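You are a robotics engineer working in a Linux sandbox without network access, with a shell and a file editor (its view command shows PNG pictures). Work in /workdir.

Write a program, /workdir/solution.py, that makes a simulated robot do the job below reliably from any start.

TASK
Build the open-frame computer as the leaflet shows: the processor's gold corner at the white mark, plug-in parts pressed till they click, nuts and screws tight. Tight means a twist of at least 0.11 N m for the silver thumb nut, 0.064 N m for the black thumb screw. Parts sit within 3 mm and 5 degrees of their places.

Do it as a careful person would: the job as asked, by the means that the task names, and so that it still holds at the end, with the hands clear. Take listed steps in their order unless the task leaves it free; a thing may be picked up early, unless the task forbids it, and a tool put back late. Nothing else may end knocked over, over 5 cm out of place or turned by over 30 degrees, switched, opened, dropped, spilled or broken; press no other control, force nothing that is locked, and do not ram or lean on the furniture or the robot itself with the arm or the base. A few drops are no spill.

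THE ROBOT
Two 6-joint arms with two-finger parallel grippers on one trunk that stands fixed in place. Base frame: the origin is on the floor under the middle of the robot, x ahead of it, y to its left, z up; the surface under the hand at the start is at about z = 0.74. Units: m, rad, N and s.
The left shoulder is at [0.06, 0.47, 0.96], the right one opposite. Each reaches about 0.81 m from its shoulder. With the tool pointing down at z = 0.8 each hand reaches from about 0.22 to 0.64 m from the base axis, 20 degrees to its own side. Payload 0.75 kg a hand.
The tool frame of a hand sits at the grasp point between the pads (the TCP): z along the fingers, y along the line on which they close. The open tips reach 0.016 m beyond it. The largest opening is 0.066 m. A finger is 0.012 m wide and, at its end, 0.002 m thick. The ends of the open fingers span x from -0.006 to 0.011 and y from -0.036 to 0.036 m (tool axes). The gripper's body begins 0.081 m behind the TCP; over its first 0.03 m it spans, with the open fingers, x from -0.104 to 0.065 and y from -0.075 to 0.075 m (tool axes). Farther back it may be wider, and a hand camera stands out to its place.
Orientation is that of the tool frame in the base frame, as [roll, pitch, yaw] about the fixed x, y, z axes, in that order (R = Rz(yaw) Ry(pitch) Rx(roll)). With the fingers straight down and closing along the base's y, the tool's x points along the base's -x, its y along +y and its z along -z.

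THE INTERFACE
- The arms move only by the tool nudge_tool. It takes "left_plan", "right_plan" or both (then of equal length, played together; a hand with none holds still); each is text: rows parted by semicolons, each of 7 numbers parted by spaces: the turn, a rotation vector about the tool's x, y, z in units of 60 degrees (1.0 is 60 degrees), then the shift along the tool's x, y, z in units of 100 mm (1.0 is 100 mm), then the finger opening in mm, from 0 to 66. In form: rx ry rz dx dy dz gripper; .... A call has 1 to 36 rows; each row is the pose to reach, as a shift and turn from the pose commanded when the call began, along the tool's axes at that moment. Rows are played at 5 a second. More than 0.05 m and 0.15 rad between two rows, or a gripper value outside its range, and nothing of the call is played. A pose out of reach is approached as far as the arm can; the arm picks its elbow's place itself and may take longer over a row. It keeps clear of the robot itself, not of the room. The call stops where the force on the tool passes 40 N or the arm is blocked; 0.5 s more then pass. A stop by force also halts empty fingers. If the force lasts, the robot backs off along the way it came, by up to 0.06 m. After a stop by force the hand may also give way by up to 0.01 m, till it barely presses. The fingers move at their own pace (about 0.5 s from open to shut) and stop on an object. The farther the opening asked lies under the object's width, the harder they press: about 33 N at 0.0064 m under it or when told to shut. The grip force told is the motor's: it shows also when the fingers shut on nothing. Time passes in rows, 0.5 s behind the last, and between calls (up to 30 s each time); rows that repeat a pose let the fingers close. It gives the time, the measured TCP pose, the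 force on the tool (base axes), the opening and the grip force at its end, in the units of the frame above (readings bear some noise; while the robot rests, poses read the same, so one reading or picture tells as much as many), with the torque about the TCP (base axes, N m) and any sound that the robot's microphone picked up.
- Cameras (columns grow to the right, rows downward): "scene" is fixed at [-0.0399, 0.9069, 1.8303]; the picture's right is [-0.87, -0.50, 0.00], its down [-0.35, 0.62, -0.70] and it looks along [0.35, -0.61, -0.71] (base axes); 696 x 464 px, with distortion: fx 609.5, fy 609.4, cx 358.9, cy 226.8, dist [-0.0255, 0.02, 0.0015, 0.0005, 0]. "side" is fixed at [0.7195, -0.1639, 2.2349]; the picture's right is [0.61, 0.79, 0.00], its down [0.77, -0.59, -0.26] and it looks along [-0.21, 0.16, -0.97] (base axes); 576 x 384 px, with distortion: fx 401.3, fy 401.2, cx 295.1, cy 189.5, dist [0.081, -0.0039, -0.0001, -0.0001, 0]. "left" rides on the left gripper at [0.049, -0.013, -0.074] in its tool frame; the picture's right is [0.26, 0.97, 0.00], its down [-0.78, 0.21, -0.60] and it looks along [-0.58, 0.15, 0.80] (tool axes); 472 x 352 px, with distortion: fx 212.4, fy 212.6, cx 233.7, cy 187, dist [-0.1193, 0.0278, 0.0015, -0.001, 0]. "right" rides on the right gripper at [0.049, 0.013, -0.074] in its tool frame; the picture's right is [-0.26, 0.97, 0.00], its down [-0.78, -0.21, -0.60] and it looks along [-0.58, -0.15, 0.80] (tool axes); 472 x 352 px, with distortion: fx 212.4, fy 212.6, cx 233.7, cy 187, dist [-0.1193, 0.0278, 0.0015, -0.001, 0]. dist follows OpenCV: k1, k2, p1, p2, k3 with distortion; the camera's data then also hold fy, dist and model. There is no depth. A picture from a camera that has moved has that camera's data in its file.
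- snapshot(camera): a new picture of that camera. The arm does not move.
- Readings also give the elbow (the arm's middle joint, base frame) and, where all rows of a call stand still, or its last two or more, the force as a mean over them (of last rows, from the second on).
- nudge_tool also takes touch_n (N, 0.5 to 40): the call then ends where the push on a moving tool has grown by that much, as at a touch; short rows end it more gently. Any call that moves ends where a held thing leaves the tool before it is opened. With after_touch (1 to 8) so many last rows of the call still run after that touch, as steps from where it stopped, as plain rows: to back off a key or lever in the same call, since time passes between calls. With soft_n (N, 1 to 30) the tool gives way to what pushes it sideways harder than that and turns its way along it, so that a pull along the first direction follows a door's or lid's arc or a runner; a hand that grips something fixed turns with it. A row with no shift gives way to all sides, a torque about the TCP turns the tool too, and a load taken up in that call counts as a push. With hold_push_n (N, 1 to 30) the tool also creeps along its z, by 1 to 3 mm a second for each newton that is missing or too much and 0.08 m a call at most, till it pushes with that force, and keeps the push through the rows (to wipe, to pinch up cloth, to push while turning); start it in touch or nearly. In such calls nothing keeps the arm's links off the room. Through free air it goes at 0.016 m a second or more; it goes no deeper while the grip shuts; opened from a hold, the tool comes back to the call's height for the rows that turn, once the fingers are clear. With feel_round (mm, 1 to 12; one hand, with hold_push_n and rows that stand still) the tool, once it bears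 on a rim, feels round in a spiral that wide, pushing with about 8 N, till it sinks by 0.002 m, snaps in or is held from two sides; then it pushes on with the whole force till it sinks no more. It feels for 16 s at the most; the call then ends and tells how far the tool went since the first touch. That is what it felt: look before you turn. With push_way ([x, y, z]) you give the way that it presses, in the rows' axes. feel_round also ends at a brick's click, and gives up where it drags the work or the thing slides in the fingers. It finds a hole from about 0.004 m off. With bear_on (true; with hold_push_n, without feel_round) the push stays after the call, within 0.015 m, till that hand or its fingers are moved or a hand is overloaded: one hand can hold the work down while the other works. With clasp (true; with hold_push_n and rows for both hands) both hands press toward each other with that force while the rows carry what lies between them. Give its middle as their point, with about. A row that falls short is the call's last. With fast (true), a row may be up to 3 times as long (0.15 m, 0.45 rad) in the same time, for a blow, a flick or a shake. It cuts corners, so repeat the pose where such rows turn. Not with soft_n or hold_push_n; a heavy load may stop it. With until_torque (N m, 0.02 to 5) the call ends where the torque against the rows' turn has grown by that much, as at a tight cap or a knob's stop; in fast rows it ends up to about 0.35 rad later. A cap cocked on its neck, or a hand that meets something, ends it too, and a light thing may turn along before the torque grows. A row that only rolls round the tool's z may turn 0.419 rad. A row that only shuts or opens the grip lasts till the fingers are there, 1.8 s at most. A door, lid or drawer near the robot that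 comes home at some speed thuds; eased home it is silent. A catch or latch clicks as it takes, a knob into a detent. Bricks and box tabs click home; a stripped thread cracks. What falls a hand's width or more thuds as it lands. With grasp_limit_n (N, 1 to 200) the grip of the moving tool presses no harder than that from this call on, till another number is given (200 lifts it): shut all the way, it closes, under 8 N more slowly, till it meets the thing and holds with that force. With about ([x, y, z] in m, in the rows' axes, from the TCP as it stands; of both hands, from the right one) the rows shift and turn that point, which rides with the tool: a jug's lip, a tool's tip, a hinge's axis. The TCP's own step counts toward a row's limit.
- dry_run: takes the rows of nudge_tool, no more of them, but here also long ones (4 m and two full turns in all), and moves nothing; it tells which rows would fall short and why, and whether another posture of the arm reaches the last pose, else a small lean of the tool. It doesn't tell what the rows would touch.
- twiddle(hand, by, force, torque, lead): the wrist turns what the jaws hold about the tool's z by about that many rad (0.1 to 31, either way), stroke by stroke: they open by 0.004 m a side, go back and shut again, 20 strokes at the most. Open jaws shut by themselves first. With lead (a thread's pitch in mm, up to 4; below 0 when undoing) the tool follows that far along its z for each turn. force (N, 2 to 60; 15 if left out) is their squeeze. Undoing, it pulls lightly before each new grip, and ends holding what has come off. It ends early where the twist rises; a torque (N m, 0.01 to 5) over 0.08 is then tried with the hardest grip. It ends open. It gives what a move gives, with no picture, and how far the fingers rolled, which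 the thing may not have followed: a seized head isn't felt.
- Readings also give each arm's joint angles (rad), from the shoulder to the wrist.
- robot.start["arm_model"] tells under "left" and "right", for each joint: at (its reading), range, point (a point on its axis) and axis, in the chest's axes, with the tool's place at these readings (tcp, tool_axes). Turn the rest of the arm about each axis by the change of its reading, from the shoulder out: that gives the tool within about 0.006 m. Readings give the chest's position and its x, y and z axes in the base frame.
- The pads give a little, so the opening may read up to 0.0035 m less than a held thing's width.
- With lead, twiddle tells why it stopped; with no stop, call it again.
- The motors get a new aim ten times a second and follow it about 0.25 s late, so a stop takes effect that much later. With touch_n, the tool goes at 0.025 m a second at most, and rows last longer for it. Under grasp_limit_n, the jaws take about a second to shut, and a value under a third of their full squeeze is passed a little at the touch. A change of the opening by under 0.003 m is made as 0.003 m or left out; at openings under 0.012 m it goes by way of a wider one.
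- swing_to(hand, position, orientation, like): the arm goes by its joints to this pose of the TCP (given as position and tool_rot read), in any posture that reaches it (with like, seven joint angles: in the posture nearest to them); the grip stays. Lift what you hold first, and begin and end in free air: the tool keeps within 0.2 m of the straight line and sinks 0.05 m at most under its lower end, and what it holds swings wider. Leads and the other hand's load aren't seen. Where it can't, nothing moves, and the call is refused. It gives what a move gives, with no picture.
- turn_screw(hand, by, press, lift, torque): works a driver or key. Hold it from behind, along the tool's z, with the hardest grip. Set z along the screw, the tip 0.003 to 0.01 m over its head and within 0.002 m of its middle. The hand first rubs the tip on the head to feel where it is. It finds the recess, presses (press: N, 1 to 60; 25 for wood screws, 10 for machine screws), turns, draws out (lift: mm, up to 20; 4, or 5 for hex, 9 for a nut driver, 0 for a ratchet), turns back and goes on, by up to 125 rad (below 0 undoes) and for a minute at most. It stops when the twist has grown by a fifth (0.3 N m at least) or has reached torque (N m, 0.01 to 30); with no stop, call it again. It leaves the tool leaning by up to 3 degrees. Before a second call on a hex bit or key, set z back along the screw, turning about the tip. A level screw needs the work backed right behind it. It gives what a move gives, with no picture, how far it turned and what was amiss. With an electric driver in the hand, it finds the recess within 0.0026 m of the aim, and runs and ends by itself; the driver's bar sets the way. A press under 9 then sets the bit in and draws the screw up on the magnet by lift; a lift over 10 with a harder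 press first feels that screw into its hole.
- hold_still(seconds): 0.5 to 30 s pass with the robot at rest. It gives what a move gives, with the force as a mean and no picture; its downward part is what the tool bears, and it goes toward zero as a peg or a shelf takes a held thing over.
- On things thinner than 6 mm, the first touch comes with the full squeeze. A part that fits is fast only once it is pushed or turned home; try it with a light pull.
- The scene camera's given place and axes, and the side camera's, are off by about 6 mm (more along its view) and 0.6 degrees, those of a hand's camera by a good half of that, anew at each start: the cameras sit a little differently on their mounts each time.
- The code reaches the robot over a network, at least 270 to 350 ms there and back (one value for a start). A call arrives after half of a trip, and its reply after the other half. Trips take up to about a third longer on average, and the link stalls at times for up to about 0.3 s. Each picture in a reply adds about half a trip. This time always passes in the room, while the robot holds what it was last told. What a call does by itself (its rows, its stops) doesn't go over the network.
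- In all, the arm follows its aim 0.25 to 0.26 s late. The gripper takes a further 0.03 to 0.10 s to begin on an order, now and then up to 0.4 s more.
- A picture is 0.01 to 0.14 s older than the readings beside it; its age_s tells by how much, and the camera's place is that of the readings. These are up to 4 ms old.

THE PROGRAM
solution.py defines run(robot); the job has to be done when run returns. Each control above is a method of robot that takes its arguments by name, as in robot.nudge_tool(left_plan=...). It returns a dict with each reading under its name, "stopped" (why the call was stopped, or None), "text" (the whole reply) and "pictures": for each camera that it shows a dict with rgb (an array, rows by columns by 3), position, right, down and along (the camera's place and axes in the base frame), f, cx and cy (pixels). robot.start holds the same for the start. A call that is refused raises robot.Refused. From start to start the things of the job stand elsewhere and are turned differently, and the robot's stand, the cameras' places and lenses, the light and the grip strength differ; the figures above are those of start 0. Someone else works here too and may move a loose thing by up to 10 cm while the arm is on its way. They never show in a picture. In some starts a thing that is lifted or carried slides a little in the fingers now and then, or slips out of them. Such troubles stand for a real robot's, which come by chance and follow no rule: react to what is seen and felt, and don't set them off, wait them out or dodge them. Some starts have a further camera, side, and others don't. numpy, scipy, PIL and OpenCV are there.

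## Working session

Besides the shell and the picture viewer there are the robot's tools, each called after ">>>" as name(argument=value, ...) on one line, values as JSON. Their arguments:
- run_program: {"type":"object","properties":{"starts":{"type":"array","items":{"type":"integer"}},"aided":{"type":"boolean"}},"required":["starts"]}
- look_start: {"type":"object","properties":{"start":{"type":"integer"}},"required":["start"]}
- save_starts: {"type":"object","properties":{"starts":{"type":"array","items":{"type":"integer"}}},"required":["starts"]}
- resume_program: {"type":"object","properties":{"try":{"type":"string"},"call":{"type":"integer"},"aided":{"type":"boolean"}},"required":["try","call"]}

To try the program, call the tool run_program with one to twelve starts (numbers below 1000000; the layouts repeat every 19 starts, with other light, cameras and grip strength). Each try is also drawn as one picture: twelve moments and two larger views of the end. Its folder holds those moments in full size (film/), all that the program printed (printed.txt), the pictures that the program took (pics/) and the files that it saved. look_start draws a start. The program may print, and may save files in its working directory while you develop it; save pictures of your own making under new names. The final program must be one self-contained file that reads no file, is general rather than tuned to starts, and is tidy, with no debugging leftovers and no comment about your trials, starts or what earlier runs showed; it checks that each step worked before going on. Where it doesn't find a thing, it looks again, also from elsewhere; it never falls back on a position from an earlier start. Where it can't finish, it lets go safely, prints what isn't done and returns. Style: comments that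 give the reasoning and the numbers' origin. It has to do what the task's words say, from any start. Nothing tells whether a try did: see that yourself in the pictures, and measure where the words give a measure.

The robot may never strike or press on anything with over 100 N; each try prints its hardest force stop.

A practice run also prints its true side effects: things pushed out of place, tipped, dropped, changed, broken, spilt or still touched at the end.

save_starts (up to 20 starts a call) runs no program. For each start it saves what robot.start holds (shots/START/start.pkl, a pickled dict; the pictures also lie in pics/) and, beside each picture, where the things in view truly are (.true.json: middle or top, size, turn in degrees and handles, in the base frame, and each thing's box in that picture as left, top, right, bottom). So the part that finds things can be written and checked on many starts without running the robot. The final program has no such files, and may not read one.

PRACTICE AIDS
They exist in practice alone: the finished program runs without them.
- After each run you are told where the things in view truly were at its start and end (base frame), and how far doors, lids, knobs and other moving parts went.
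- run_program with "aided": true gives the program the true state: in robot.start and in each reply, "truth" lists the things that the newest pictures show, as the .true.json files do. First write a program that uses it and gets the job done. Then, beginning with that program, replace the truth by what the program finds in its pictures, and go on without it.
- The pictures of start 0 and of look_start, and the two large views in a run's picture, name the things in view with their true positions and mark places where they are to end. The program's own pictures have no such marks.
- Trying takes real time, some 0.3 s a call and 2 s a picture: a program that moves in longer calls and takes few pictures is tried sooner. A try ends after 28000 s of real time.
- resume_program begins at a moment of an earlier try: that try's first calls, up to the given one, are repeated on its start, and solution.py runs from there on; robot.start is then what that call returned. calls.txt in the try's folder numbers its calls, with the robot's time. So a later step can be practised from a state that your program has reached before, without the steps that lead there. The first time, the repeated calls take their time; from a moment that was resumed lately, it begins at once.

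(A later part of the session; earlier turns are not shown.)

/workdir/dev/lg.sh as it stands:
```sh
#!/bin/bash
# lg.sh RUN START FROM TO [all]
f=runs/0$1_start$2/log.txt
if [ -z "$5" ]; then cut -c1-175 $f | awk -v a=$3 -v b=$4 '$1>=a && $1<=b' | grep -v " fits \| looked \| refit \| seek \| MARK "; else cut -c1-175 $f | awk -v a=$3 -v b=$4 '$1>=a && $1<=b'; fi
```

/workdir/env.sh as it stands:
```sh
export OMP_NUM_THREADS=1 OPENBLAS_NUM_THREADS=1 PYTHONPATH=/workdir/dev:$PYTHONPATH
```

View /tmp/a.png

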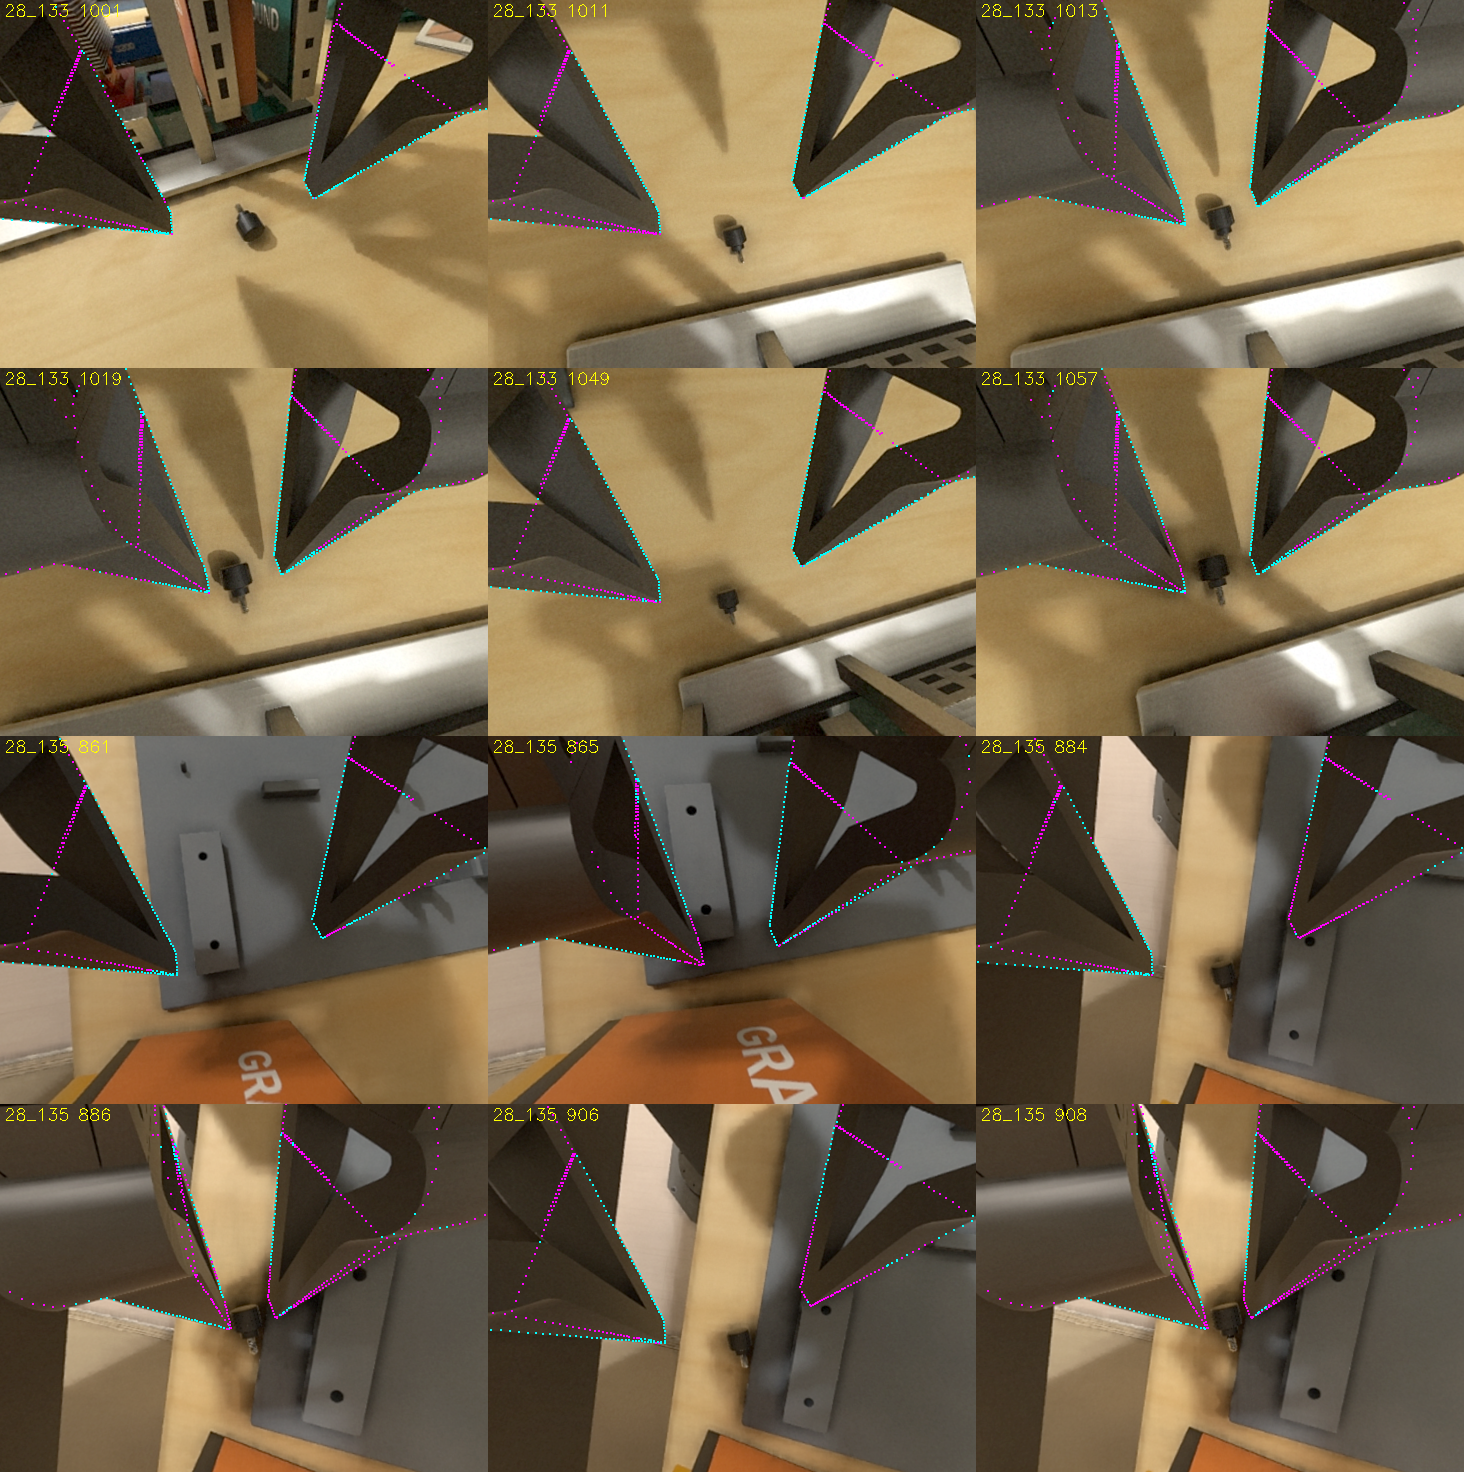

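```bash
cd /workdir; . ./env.sh; dev/lg.sh 28 133 740 775 all| cut -c1-170; dev/lg.sh 28 146 754 835 | grep -v inspect | cut -c1-170; timeout 200 python3 dev/show.py 28_133:747,749,751,755,760,764+28_146:756,778,786,824,828,836 "right tray" 0 raw
```

```text
740 1905   * nudge_tool None heard: snap
740 1905 ring [-1.4 -2 0.4] [-0.8 1 0] [-11.7 -9.6 3.6] 15.1
742 1905 looked [[0.5 261] [0.4 420.1]]
742 1905 seen [-1.2 -2.3 0.5] [-0.619 0.903 0.22] [-11.7 -9.6 3.6] 15.1
743 1909 slid [-0.9 -1.9 0.4] [-0.246 0.454 -0.216] [0.1 -0.5 2.5] 15.3
744 1911 press 6 [-0.1 -1.8 2.9] [-2.8 -3.2 10.4]
748 1918 MARK sound card
748 1918 TOOK sound card 88.5 real 3.24e+03
748 1918 STEP graphics card
748 1918 LEG graphics card right 7.93 False [-0.038 0.355 -0.934] [0.039 0.053 -0.998] [0.576 -0.547 0.816] [0 -1 0] False
750 1926 confirm graphics card 0.511
752 1930 fits [[0.4 317.1]]
752 1930 settle [-2 1.5 3.9] [0.293 0.262 0.39]
754 1933 fits [[0.4 318.6]]
754 1933 settle [1.1 -1.2 4.5] [0.195 -0.495 -0.277]
756 1936 fits [[0.4 313.1]]
756 1936 settle [-0.2 0.1 -2] [-0.247 0.014 -0.2]
757 1943 shut 4.8 1.5
759 1949   * nudge_tool None heard: thud
760 1949 refit right tray 0.0133 194 0.02 [6.6 3.4 -0.2]
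760 1949 swing 0.52@78 0.56@24 0.56@24 0.56@24 0.56@24 0.18@63
760 1949 lifted 3.4 [34.8 0 -3.5 -0 24.1 0]
760 1949 LEG graphics card right 4.71 False [-0 0.003 -1] [0.344 -0.048 -0.938] [0.63 -0.255 0.816] [0 -1 0] True
763 1962 refit right tray 0.00353 230 0.00832 [3.4 -3.4 0]
764 1962 swing 0.53@0 0.53@0 0.53@0 0.53@0 0.53@0 0.53@0
764 1962 tilt 1.1 [-6.5 -1.3 23.2]
766 1968 fits []
766 1968 settle [4.3 2.3 -0.7] [-0.571 -0.213 0.46]
768 1971 fits []
768 1971 settle [0.4 -0.2 3] [-0.39 -0.015 0.043]
769 1971 refit right tray 0.00272 230 0.00875 [2.6 -2.6 -0]
770 1971 swing 0.53@1 0.53@1 0.53@1 0.53@1 0.53@1 0.53@1
770 1971 tilt 1.15 [-2.5 1.3 5.7]
772 1976 refit right tray 0.00407 230 0.00713 [1.8 -2.8 0]
773 1976 swing 0.54@1 0.54@1 0.54@1 0.54@1 0.54@1 0.54@1
773 1976 tilt 0.317 [1.5 -2.3 0.7]
754 1818 marks s0.73@326,-397 s0.53@257,-308 n0.50@180,-386 n0.28@185,-406 s0.24@195,-402 s0.17@203,-185 s0.11@203,-144 n0.02@244,-349 n0.00@205,-313
759 1834   * nudge_tool stopped in row 3 (right hand): the force on the tool passed its limit at 50 N (the readings are from after the stop); the commanded pose is now th
777 1876 marks s0.57@440,-442 s0.57@366,-487 s0.55@285,-400 s0.35@362,-326 n0.29@466,-461 s0.24@375,-384 n0.09@279,-453 n0.00@367,-261 n0.00@413,-275
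787 1902 as other 0.434
787 1902 LEG screw 1 right 2.35 True [0.107 -0.375 -0.921] [0.003 0.924 -0.383] [0.448 -0.128 0.864] [-0 -0.002 1] True
789 1909 confirm screw 1 0.417
791 1913 settle [-1.6 -2 -1] [-0.052 0.602 -0.346]
792 1916 settle [-0.2 0.1 1.8] [-0.01 -0.09 0.064]
794 1919 settle [-0.8 -2.1 -4.8] [0.122 0.203 -0.38]
795 1922 blocked [-2.6 -2 -4.7] [-4.7 1.4 12.8]
796 1923 TROUBLE screw 1 something is in the way of the hand
812 1956 marks n1.23@494,-381 s0.56@435,-367 s0.55@354,-478 s0.32@376,-377 n0.24@514,-570 n0.19@531,-570 s0.17@538,-573 n0.13@431,-494 n0.12@415,-496
822 1987 as other 0.142
822 1987 LEG screw 1 right 5.8 True [-0.005 -0.003 -1] [0.002 1 -0] [0.448 -0.128 0.864] [-0 -0.002 1] True
825 2012 confirm screw 1 0.532
826 2016 blocked [-7.4 2.8 -5.5] [4.7 -0.5 12.4]
827 2017 TROUBLE screw 1 something is in the way of the hand
832 2026   * nudge_tool None heard: thud, thud
```

View /tmp/a.png

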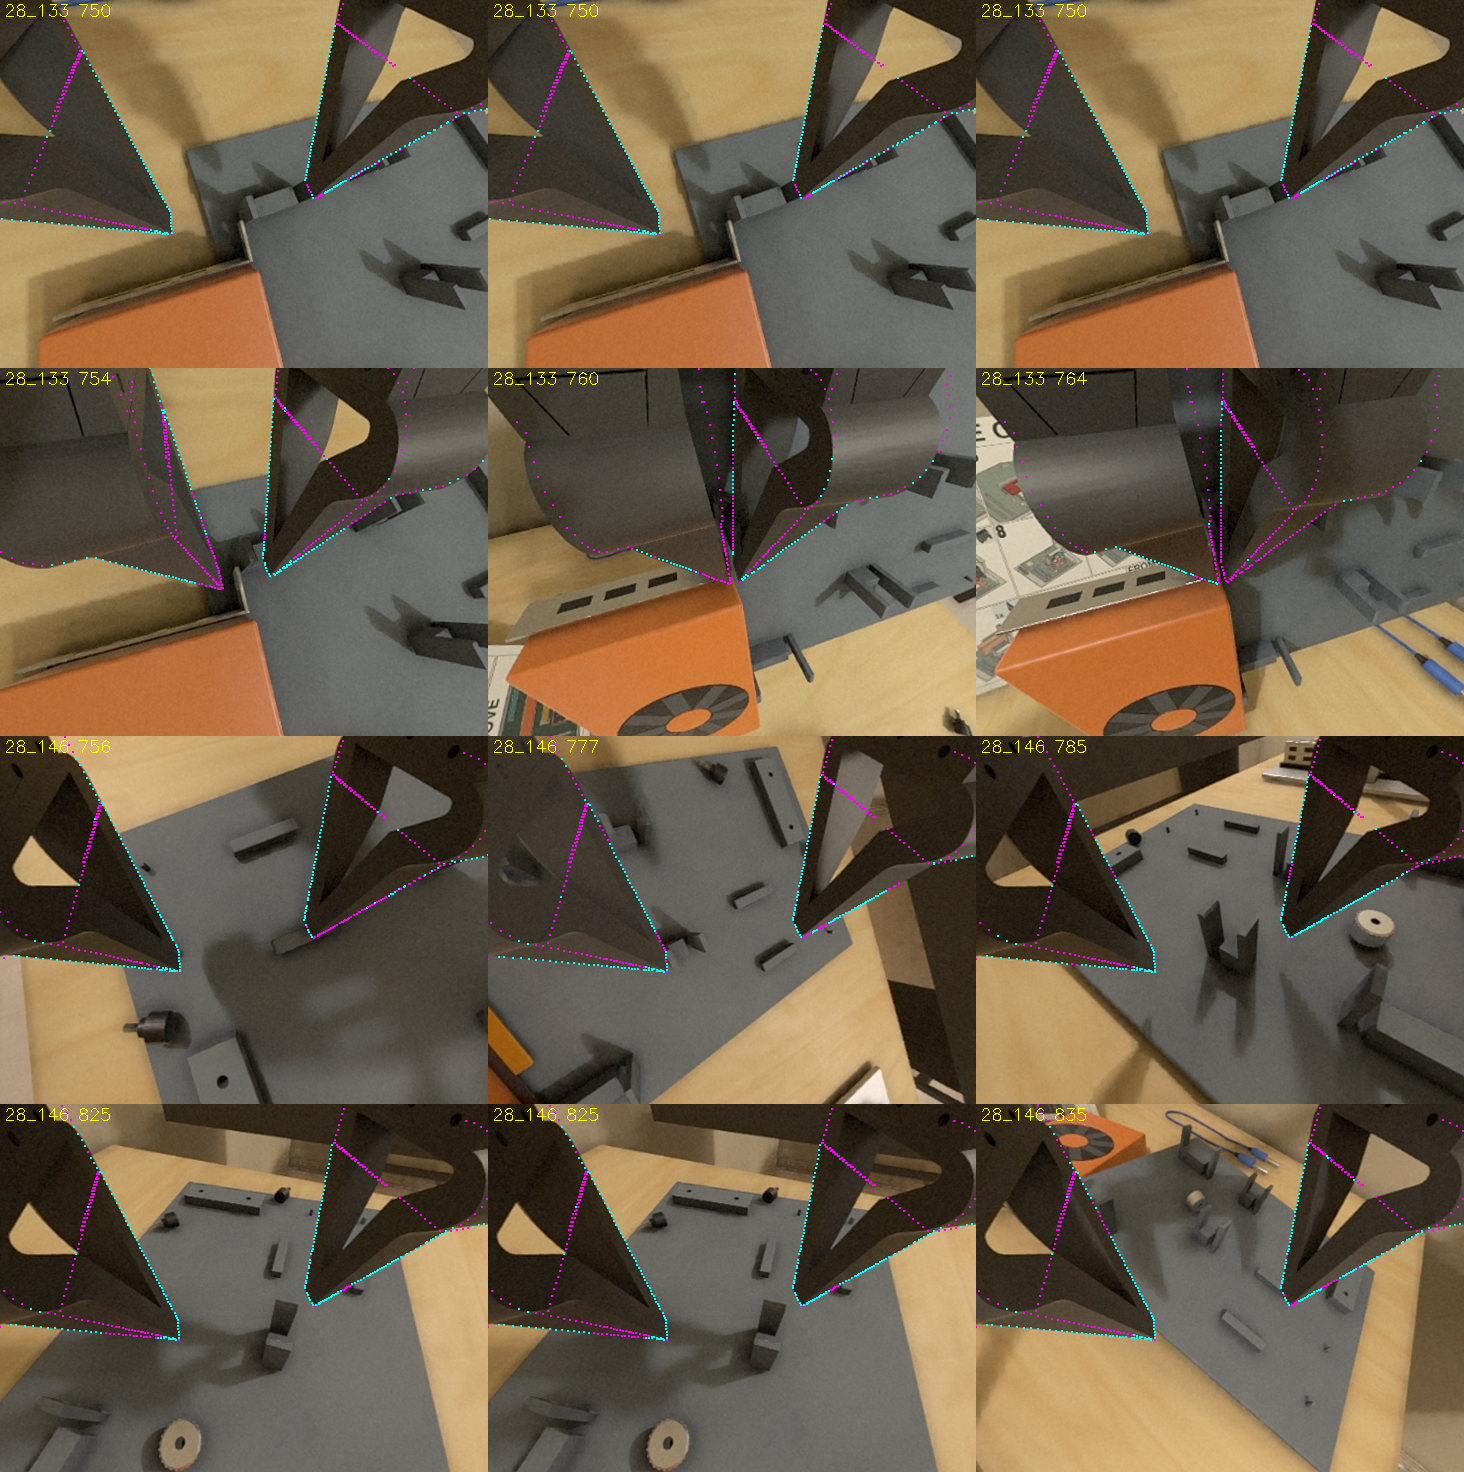

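```bash
cd /workdir; a=$(grep "STEP nut 1" runs/028_start143/log.txt | cut -d' ' -f1); dev/lg.sh 28 143 $a 430 | cut -c1-135 | grep -v "truth"
```

```text
117 297 TOOK socket frame 80.6 real 632
117 297 STEP nut 1
124 318 marks n1.25@306,-213 n0.50@206,-193 n0.46@248,-279 s0.36@267,-364 s0.34@298,-337 s0.23@193,-308 n0.21@206,-246 n0.21@267,-364 n
126 323 inspect nut 1 0.00906 0 [299.5 -212.9 754.9] [-0.276 0 0.961]
128 331 inspect nut 1 0 0 [199.2 -200.5 748] [0 0 1]
130 334 inspect nut 1 0.595 0.435 [248.7 -279.4 748.8] [-1 0 0]
132 342 inspect nut 1 0.554 0.369 [248.7 -279.4 748.8] [-1 0 0]
134 348 inspect nut 1 0.583 0.36 [248 -278.7 748.8] [-1 0 0]
134 348 as other 0.171
134 348 LEG nut 1 right 6.89 False [-0.248 -0.017 -0.969] [0.027 -0.257 -0.966] [0.308 -0.28 0.755] [-1 0 0] True
136 363 confirm nut 1 0.488
138 366 settle [-1 0.4 -1.4] [-0.446 -0.044 0.25]
140 370 settle [-0.7 -1.1 0.1] [0.102 0.251 0.261]
141 373 settle [-0.2 0.2 1.8] [0.062 0.031 -0.174]
142 374 shut 16.8 17.4
144 376 lifted 16.8 [-1.4 0.3 -2.3 -0.1 -4.4 0]
146 382 tilt 1.42 [1.6 -0.6 30.4]
148 386 settle [-0.1 0.2 -2.7] [0.014 0.193 0.173]
149 386 tilt 3.73 [0.4 -0.3 11.5]
155 397 inspect nut 1 0.598 0.558 [307.5 -290 754.8] [0.105 -0.995 0]
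157 403 inspect nut 1 0.578 0.527 [308.2 -290 754.8] [0.105 -0.995 0]
159 408 inspect nut 1 0.568 0.425 [308.9 -290 754.8] [0.105 -0.995 0]
159 408 as other 0.312
159 408 LEG nut 1 right 2.52 True [-0.072 0.712 -0.698] [0.683 -0.181 -0.708] [0.352 -0.054 0.776] [-0.001 -0.001 1] True
162 421 confirm nut 1 0.553
164 424 settle [-0.1 -0.7 1.3] [-0.952 -0.439 0.129]
165 428 blocked [-1.5 -1.1 -5.2] [-1.4 -0.7 13.1]
166 429 TROUBLE nut 1 something is in the way of the hand
176 450 marks s0.52@271,-365 n0.49@209,-203 n0.49@308,-281 n0.46@191,-341 s0.37@313,-298 s0.36@300,-337 s0.30@307,-397 s0.12@353,-293 n
178 460 inspect nut 1 0 0 [201.7 -209.6 748] [0 0 1]
180 464 inspect nut 1 0.66 0.56 [307.9 -277.3 754.8] [-0.105 0.995 0]
182 468 inspect nut 1 0.445 0.432 [307.9 -277.3 754.8] [-0.105 0.995 0]
184 475 inspect nut 1 0.448 0.415 [307.2 -275.9 754.8] [0.105 -0.995 0]
186 479 inspect nut 1 0.429 0.363 [307.2 -275.9 754.8] [0.105 -0.995 0]
186 479 as other 0.312
186 479 LEG nut 1 right 2.74 True [-0.09 0.702 -0.706] [0.683 -0.181 -0.708] [0.353 -0.053 0.776] [-0.001 -0.001 1] True
188 488 confirm nut 1 0.32
190 492 settle [0.6 0.1 2.6] [0.017 -0.076 0.343]
192 495 settle [-0.665 0.088 0.328] [-0.022 0.066 -0.209]
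193 497 shut 16.8 17.4
195 499 lifted 16.8 [0.642 -0.189 -0.39 0.029 -0.41 0.073]
199 514 over [-1.5 3.5 35.5] [0.292 0.185 0.553] [-2.9 -5.3 -1] 16.8
201 519 settle [2.6 -0.6 -3.6] [-0.424 -0.302 -0.288]
203 522 settle [0.5 -0.6 2.5] [0.317 0.059 -0.241]
204 522 hover [-0.1 0.5 11.3] [-0.253 0.085 0.223] [0.6 3.6 -2.5] 16.8
205 526 down [0.1 -0.3 3.9] [-0.193 0.05 -0.119] [-0.2 -3.8 4.6] 16.8
206 531 ring [0.1 -0.3 3.5] [-0.028 -0.12 0.076] [-1.7 -3.6 6.4] 16.8
208 531 seen [-0.2 -0.1 3.9] [0.048 0.597 0.053] [-1.7 -3.6 6.4] 16.8
209 534 slid [-0.1 -0 3.7] [-0.132 0.045 0.058] [-0.5 5.4 5.8] 16.8
211 534 home? [-0 -0.1 3.9] [-0.154 0.306 0.044] [-0.5 5.4 5.8] 16.8
216 541 let go [0.1 0.1 3.9] [-0.134 0.575 0.18]
221 558 settle [0.2 1.1 -1.7] [0.15 0.188 0.078]
223 561 settle [0.3 -0.8 1.5] [-0.121 0.045 -0.181]
224 564 settle [0.1 0.6 5] [0.295 -0.179 -0.112]
225 566 settle [-0.4 -0.2 3.1] [0.184 -0.157 0.051]
226 568 settle [1 0.9 1.5] [0.158 -0.27 0.167]
226 568 twist right [-0.005 -0.003 -1] [-1 -0.9 -1.5] [1 0.7 1.3 -0 1.1 1.2]
228 573 off [-0.1 0.5 1.5]
231 588 rolled 5.8 16.1 33.2 [0.26 -0.12 0.1] [-2.5 -3.4 1.4]
233 593 off [-0.8 1.5 1.1]
236 609 rolled 5.8 16.3 33.1 [0.3 -0.06 0.12] [0.1 0.6 2.5]
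238 615 off [-1.3 0.4 0.3]
240 628 rolled 5.79 16.1 33.1 [-0.05 -0.04 0.12] [0.6 2.4 -0.3]
242 634 off [-0.828 -0.182 -0.305]
244 648 rolled 5.79 16.3 33 [-0.07 -0.14 0.14] [0 2.1 0.4]
246 653 off [-1.7 -0.4 -0.6]
248 665 rolled 5.79 16.8 32.8 [0.1 0.07 0.1] [2.3 2 0.2]
250 670 off [-2.1 -1.9 -0.7]
252 684 rolled 5.79 16.8 33.4 [-0.01 -0.01 0.08] [-2.4 -5.5 0.2]
254 689 off [-2.1 -2.2 -1.3]
256 691 settle [1.2 1.7 1.3] [0 0 0]
258 694 settle [-1.3 -1.6 -1.7] [0 0 0]
259 697 settle [0.158 0.702 0.2] [0 0 0]
261 707   * nudge_tool stopped in row 20 (right hand): the torque grew by the amount asked; the commanded pose is now the measured one 
261 707 rolled 3.55 16.3 33.3 [0.08 0.07 -0.25] [-1.3 -0.9 1]
263 709 off [-1.7 -0.2 0.2]
265 712   * nudge_tool stopped in row 4 (right hand): the torque grew by the amount asked; the commanded pose is now the measured one s
265 712 rolled 0.0481 16.1 33 [0.09 0.13 -0.13] [-1.2 -0.8 0.6]
266 714 tight 16.3 [0 -0.01 0.32]
270 720 TOOK nut 1 423 real 1.21e+03
270 720 STEP nut 2
276 736 marks n0.49@207,-133 n0.49@206,-150 n0.48@308,-290 s0.44@297,-330 s0.40@265,-364 n0.26@211,-346 n0.26@209,-318 s0.18@204,-266 s
278 751 inspect nut 2 0 0 [199.6 -139.9 748] [0 0 1]
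280 755 inspect nut 2 0 0 [199.2 -157.2 748] [0 0 1]
282 761 inspect nut 2 0.513 0.503 [309.1 -292.5 754.8] [-0.105 0.995 0]
284 769 inspect nut 2 0.513 0.455 [309.1 -292.5 754.8] [-0.105 0.995 0]
286 775 inspect nut 2 0.452 0.414 [309.1 -289.7 754.8] [0.105 -0.995 0]
288 783 inspect nut 2 0.451 0.394 [309.1 -289.7 754.8] [0.105 -0.995 0]
290 790 inspect nut 2 0.462 0.405 [309.1 -289.7 754.8] [0.105 -0.995 0]
290 790 as other 0.271
290 790 LEG nut 2 right 3.05 True [-0.087 0.604 -0.792] [0.685 0.399 -0.61] [0.353 0.033 0.776] [-0.001 0 1] True
292 799 confirm nut 2 0.534
293 802 blocked [-6.9 -1.6 4.2] [-1.3 0 11.4]
294 804 TROUBLE nut 2 something is in the way of the hand
304 826 marks s0.57@271,-366 n0.39@308,-290 s0.37@312,-299 s0.36@301,-338 n0.35@190,-354 s0.33@306,-398 s0.33@201,-290 n0.10@194,-330 n
306 835 inspect nut 2 0.488 0.468 [309.1 -292.1 754.8] [-0.105 0.995 0]
308 842 inspect nut 2 0.476 0.338 [308.4 -289.3 754.8] [0.105 -0.995 0]
310 848 inspect nut 2 0.484 0.361 [309.1 -289.3 754.8] [0.105 -0.995 0]
310 848 as other 0.237
310 848 LEG nut 2 right 4.64 True [-0.084 0.709 -0.7] [0.682 0.185 -0.708] [0.353 0.033 0.776] [-0.001 -0 1] True
312 858 confirm nut 2 0.524
313 862 blocked [-6.4 -2.3 0.3] [-2.7 -0.6 23.2]
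314 863 TROUBLE nut 2 something is in the way of the hand
324 884 marks s0.55@271,-365 n0.46@208,-209 n0.40@307,-291 s0.37@307,-398 s0.35@305,-337 s0.35@202,-290 s0.34@312,-299 n0.22@193,-356 n
326 897 inspect nut 2 0 0 [200.8 -215.7 748] [0 0 1]
328 901 inspect nut 2 0.633 0.537 [309.9 -289.9 755] [-0.195 -0.195 0.961]
330 907 inspect nut 2 0.5 0.475 [309.2 -289.9 754.8] [0.105 -0.995 0]
332 915 inspect nut 2 0.487 0.454 [309.2 -289.9 754.8] [0.105 -0.995 0]
334 921 inspect nut 2 0.493 0.445 [309.2 -289.9 754.8] [0.105 -0.995 0]
336 928 inspect nut 2 0.471 0.448 [309.2 -289.9 754.8] [0.105 -0.995 0]
336 928 as other 0.272
336 928 LEG nut 2 right 5.38 True [0.147 0.724 -0.674] [-0.064 0.704 -0.707] [0.353 0.033 0.776] [-0 0 1] True
338 940 confirm nut 2 0.485
339 942   * nudge_tool stopped in row 5 (right hand): the force on the tool passed its limit at 40 N (the readings are from after the s
339 942 TROUBLE nut 2 stopped in row 5 (right hand): the force on the tool passed its limit at 40 N (the readings are from after the st
349 965 marks s0.54@304,-317 s0.50@275,-357 n0.48@208,-208 n0.46@193,-361 n0.46@190,-343 n0.43@313,-282 s0.38@203,-332 s0.33@320,-289 s
351 978 inspect nut 2 0 0 [201 -214.8 748] [0 0 1]
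353 982 inspect nut 2 0 0 [185.8 -368.4 748] [0 0 1]
355 986 inspect nut 2 -0.163 -0.274 [197 -349.8 746.1] [0 0 -1]
357 992 inspect nut 2 0.524 0.506 [315.4 -284.5 754.8] [-0.105 0.995 0]
359 998 inspect nut 2 0.528 0.48 [314.7 -281.7 754.8] [0.105 -0.995 0]
361 1005 inspect nut 2 0.502 0.441 [314.7 -281.7 754.8] [0.105 -0.995 0]
363 1010 inspect nut 2 0.509 0.441 [314.7 -281.7 754.8] [0.105 -0.995 0]
363 1010 as other 0.244
363 1010 LEG nut 2 right 4.58 True [-0.049 0.496 -0.867] [0.748 0.435 -0.5] [0.353 0.034 0.776] [-0.001 0 1] True
365 1020 confirm nut 2 0.496
367 1024 settle [0.5 2.7 0] [-0.156 -0.018 0.352]
368 1027 settle [0.329 0.23 -0.483] [-0.016 -0.368 -0.083]
370 1030 settle [-0.1 -0.1 -1.5] [0.025 0.023 0.009]
371 1032 shut 16.8 17.4
373 1034 lifted 16.8 [-1 -0.1 1.3 0 0.6 0]
377 1049 over [-0.2 0.9 36.6] [0.506 -0.155 -0.025] [-1.1 0.1 0.8] 16.8
379 1054 settle [-0.2 -1.4 -1.8] [-1.7 2.1 0]
381 1058 settle [1.1 0.3 2.6] [0.003 0.978 -0.219]
382 1061 settle [1.2 -0.4 2] [0.103 -0.2 -0.259]
383 1063 settle [0.9 0.2 1.3] [0.085 -0.223 0.092]
384 1063 hover [-1.5 -0.3 12.4] [-1.1 1.9 -0] [1.1 3 -2.2] 16.8
386 1066 settle [0.5 1.3 1.6] [-0.158 0.352 0.14]
387 1069 settle [-0.975 -0.744 -0.595] [-0.079 0.042 0.206]
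388 1072 settle [-1.1 -1.1 -0.3] [-0.139 0.298 -0.159]
389 1074 down [0.1 -0.9 5.2] [-0.086 0.526 0.322] [-0.9 -3.7 3.1] 16.8
390 1079 ring [-0.2 -0.4 2.6] [-0.132 0.359 0.181] [1.1 3.5 -0.3] 16.8
392 1079 seen [-0.4 -0.9 2.7] [-0.8 1.2 0.2] [1.1 3.5 -0.3] 16.8
393 1083 slid [-0.1 -0.6 2.5] [0.083 0.291 0.179] [0.9 0.7 4.1] 16.8
395 1083 home? [-0.1 -0.5 2.9] [-0.362 0.823 0.232] [0.9 0.7 4.1] 16.8
400 1091 let go [-0.4 -0.2 2.7] [-0.8 1.4 0.3]
405 1107 settle [-0.8 2.9 -6.5] [0.526 0.267 0.052]
407 1110 settle [1.1 -0.3 2.6] [0.043 0.018 0.091]
409 1113 settle [-0.7 2 -1.3] [0.23 0.151 -0.085]
411 1116 settle [1.6 -1.9 5.1] [-0.534 -0.302 0.048]
412 1119 settle [0.3 -1.9 4.5] [-0.426 -0.302 0.103]
413 1122 settle [-0.4 -1.8 2.4] [-0.421 -0.409 -0.086]
414 1124 settle [-0.4 -0.4 2.1] [-0.144 -0.169 0.037]
414 1124 twist left [-0.003 0.003 -1] [0.3 0.4 -2.1] [-1 0.8 1.2 -0.1 1.1 0.6]
416 1128 off [-0.2 -0.9 2.7]
419 1143 rolled 5.79 16.8 32.8 [0.17 0.05 0.12] [4.9 -7.6 4.7]
421 1148 off [0.9 -1.6 2.5]
423 1150 settle [-0.3 -1 -0.3] [0 0 0]
426 1166 rolled 5.8 16.3 33.1 [-0.16 -0.23 0.14] [-1.8 1.9 2.1]
428 1172 off [-0.131 -0.675 -0.518]
428 1172 FAILED nut 2  1)
```

```bash
cd /workdir; for s in 133 134 138; do echo "== $s"; a=$(grep "STEP cooler" runs/028_start$s/log.txt | cut -d' ' -f1); b=$(grep "TOOK cooler" runs/028_start$s/log.txt | cut -d' ' -f1); dev/lg.sh 28 $s $a $b | cut -c1-150 | grep -v "settle\|truth\|swing"; done
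```

```text
== 133
557 1444 TOOK memory 2 96.4 real 2.45e+03
557 1444 STEP cooler
557 1444 LEG cooler left 17.8 False [0.713 0.541 -0.446] [0.307 -0.872 -0.383] [0.596 0.35 0.789] [0 1 0] True
559 1459 confirm cooler 0.244
559 1459 TROUBLE cooler the cooler is not where it was
567 1473 again 0.66/2.16
567 1473 LEG cooler left 17.2 False [0.851 -0.303 -0.429] [-0.099 -0.86 -0.5] [0.597 0.413 0.789] [0 -1 0] True
570 1498 confirm cooler 0.108
570 1498 TROUBLE cooler the cooler is not where it was
574 1518 TROUBLE cooler no place to look from
580 1528 again 0.58/1.54
580 1528 LEG cooler left 20.3 False [0.858 -0.285 -0.428] [0.1 -0.86 -0.5] [0.586 0.362 0.789] [0 -1 0] True
582 1547 confirm cooler 0.482
589 1559 shut 43.7 44
591 1561 lifted 43.7 [-0.8 -1.5 0.9 -1.3 0.5 -0.9]
595 1572 tilt 0.373 [1.4 -0.5 30.8]
599 1577 tilt 0.631 [1.7 -1.1 10.9]
602 1583 tilt 0.181 [1.3 -0.2 1.8]
606 1591 confirm cooler 0.416
606 1591 LEG cooler left 8.64 False [0.099 0.144 -0.985] [0.557 -0.82 -0.131] [0.606 0.282 0.74] [0 0 1] True
609 1603 confirm cooler 0.423
615 1615 shut 43.7 44
617 1617 lifted 43.7 [-0.2 -0.3 -2.4 0.1 -0.2 -0.2]
621 1633 tilt 0.921 [0.8 1.8 33]
627 1641 tilt 0.135 [0.8 1.6 7.9]
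630 1646 tilt 0.0592 [1 1 2.4]
634 1654 confirm cooler 0.376
634 1654 LEG cooler left 2.78 True [-0.007 -0.007 -1] [0.003 0.001 -1] [0.354 -0.009 0.767] [0.004 0.001 1] True
638 1674 confirm cooler 0.482
648 1692 shut 43.7 44
650 1693 lifted 43.7 [0.7 -3.4 -2 1.8 0.3 -0.3]
655 1713 over [-1.4 -5.2 30.6] [-0.882 -0.479 -0.415] [1.2 -2.7 -6.5] 43.7
660 1720 hover [0.3 -1.2 7.9] [-0.448 -0.018 0.101] [-2.1 3.4 -5.4] 43.7
661 1725 down [0.3 0.1 2] [0.13 0.006 -0.25] [-2.2 4.3 -2.9] 43.7
662 1730 ring [0.3 -0.6 1.7] [-0.152 0.151 0.087] [-4.9 8.4 -0.6] 43.7
664 1730 seen [-0.1 -0.1 1.8] [0.085 0.333 0.033] [-4.9 8.4 -0.6] 43.7
665 1733 slid [0.1 -0.3 1.8] [-0.179 0.023 -0.005] [-0.3 1.7 1.2] 43.7
666 1735 press 6 [0.3 -0.1 2.8] [6 -9.6 10.9]
667 1738 press 9.5 [0.4 0.3 2.7] [-0.1 0.4 14.4]
668 1740   * nudge_tool None heard: snap
668 1740 press 13 [0.7 0.4 1.6] [2.8 -4.3 19.2]
672 1746 TOOK cooler 302 real 2.91e+03
672 1746 STEP fan
672 1746 LEG fan left 0.599 True [0.009 -0.253 -0.967] [0.009 -0.257 -0.966] [0.319 -0.01 0.827] [0.004 0.001 1] True
== 134
440 1190 TOOK memory 2 94 real 2.09e+03
440 1190 STEP cooler
440 1190 LEG cooler left 13.4 False [0.72 -0.528 -0.451] [0.091 0.919 -0.383] [0.326 0.385 0.789] [0 -1 0] True
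443 1214 confirm cooler 0.0894
443 1214 TROUBLE cooler the cooler is not where it was
451 1228 again 0.57/1.53
451 1228 LEG cooler left 15.8 False [0.087 -0.015 -0.996] [0 0 -1] [0.429 0.484 0.862] [0 0 -1] False
453 1246 confirm cooler 0.465
462 1261 shut 34.4 34
465 1266 lifted 34.4 [2 0 -1.9 -0 -41.6 -0]
465 1266 LEG cooler left 11.6 False [0.006 -0.002 -1] [-0.26 -0.611 -0.748] [0.337 0.419 0.862] [0 0 -1] True
469 1281 tilt 0.575 [-1.3 -2.3 28.7]
473 1286 tilt 0.179 [-0.6 -1.2 8]
476 1292 tilt 0.438 [-0.101 -0.426 -0.234]
480 1300 confirm cooler 0.36
480 1300 LEG cooler left 7.68 False [-0.349 0.146 -0.926] [0.289 0.878 -0.383] [0.311 0.376 0.789] [0 1 0] True
483 1314 confirm cooler 0.421
488 1323 shut 43.7 44
490 1325 lifted 43.7 [-0.258 -0.522 -0.627 -0.4 -0.557 -0.339]
494 1342 tilt 0.751 [1.5 0.9 32.5]
498 1347 tilt 0.265 [0.8 -0.2 9.7]
501 1353 tilt 0.256 [0.4 0.9 1.7]
505 1360 confirm cooler 0.352
505 1360 LEG cooler left 2.04 True [0.02 -0.384 -0.923] [0.007 -0.923 -0.384] [0.358 -0.11 0.767] [0.001 0.002 1] True
509 1382 confirm cooler 0.359
517 1398 shut 43.7 44
519 1400 lifted 43.7 [1.2 0.2 -1.1 -0.1 -0 -0.1]
524 1416 over [-1.9 -5.2 40.4] [-0.291 -0.255 -0.398] [2 -3.5 -5] 43.7
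529 1424 hover [0.9 -1 12] [-1.1 -0.1 0.1] [-3.5 5.2 -3.4] 43.7
530 1428 down [4 -0.9 5.3] [-0.255 -0.29 0.317] [-0.4 1.3 2.4] 43.7
531 1433 ring [2.2 1.2 5] [-0.018 -0.139 0.352] [-2.5 3.4 2.2] 43.7
532 1438 ring [-0.6 1.2 2.4] [0.118 0.138 0.649] [0.8 -0.3 1.7] 43.7
534 1438 seen [-0.1 0.4 2.4] [-0.581 -0.004 0.748] [0.8 -0.3 1.7] 43.7
535 1442 slid [0.7 -1.4 2.7] [-0.547 0.151 0.193] [0.2 2.9 4.5] 43.7
536 1444 press 6 [0.6 -1.4 2.5] [-3.4 3.8 8.7]
537 1446 press 9.5 [0.9 -0.2 2] [-0.4 1.1 14]
538 1449   * nudge_tool None heard: snap
538 1449 press 13 [0.277 0.332 0.813] [-4.3 4 20.3]
542 1456 TOOK cooler 266 real 2.45e+03
542 1456 STEP fan
542 1456 LEG fan left 1.32 True [0.029 -0.492 -0.87] [0.005 -0.498 -0.867] [0.323 -0.111 0.827] [0.001 0.002 1] True
== 138
440 1239 TOOK memory 2 158 real 2.27e+03
440 1239 STEP cooler
440 1239 LEG cooler left 13.5 False [0.348 0.743 -0.572] [-0.024 -0.128 -0.991] [0.43 0.437 0.862] [0 0 -1] True
443 1258 confirm cooler 0.228
443 1258 TROUBLE cooler the cooler is not where it was
451 1275 again 0.48/1.67
451 1275 LEG cooler left 13.3 False [-0.104 -0.022 -0.994] [0 0 -1] [0.419 0.455 0.862] [0 0 -1] False
453 1286 confirm cooler 0.421
462 1302 shut 34.2 34
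465 1307 lifted 34.2 [1.5 0 1.5 -0 -46.7 -0]
465 1307 LEG cooler left 11.9 False [-0.004 0.003 -1] [0.618 0.384 -0.686] [0.605 0.3 0.862] [0 0 -1] True
469 1324 tilt 11.4 [0 -0 29.5]
473 1330 tilt 0.332 [0.1 -2.6 11.5]
476 1336 tilt 0.215 [-0.3 0.8 -1.4]
480 1344 confirm cooler 0.428
480 1344 LEG cooler left 8.49 False [0.208 -0.334 -0.919] [0.063 0.922 -0.383] [0.307 0.368 0.789] [0 1 0] True
484 1365 confirm cooler 0.434
491 1378 shut 43.8 44
493 1379 lifted 43.8 [-0.413 0.26 0.986 0.236 -0.317 0.037]
498 1399 tilt 1.12 [-1.7 0.3 29.7]
502 1404 tilt 1.17 [-1.9 0.9 9.2]
505 1410 tilt 0.459 [-0.6 -0.8 -1.3]
509 1418 confirm cooler 0.387
509 1418 LEG cooler left 2.2 True [0.092 -0.383 -0.919] [-0.004 -0.923 -0.384] [0.357 -0.112 0.767] [0 0.001 1] True
514 1445 confirm cooler 0.384
519 1455 shut 43.8 44
521 1456 lifted 43.8 [-0.438 0.164 -0.332 0.129 -0.114 -0.113]
526 1472 over [1.4 -3.7 35.6] [-0.205 -0.811 -0.348] [1.3 -2.6 -5.1] 43.8
531 1480 hover [-0.1 -0.6 9.3] [-0.504 0.063 -0.047] [-2.7 2.1 -3.2] 43.8
532 1485 down [0.1 0.3 1.7] [0.027 -0.113 -0.168] [-1 -1.5 0.9] 43.8
533 1490 ring [0.5 -0.4 1.9] [-0.283 -0.039 0.179] [-2 1.4 3.5] 43.8
535 1490 seen [0.4 -0.1 2] [-0.349 -0.046 0.046] [-2 1.4 3.5] 43.8
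536 1494 slid [0.2 -0.1 1.9] [-0.176 -0.031 -0.001] [-1.6 2.4 3.4] 43.8
537 1496 press 6 [0.5 -0.3 2.8] [-1.3 0.9 9.1]
538 1498 press 9.5 [0.3 0.2 2.6] [-2.1 1.2 14.4]
539 1501   * nudge_tool None heard: snap
539 1501 press 13 [-0.4 0.4 1.2] [-3.6 1.5 19.7]
543 1508 TOOK cooler 269 real 2.65e+03
543 1508 STEP fan
543 1508 LEG fan left 1.3 True [-0.019 -0.498 -0.867] [0 -0.499 -0.867] [0.322 -0.112 0.827] [0.001 0.001 1] True
```

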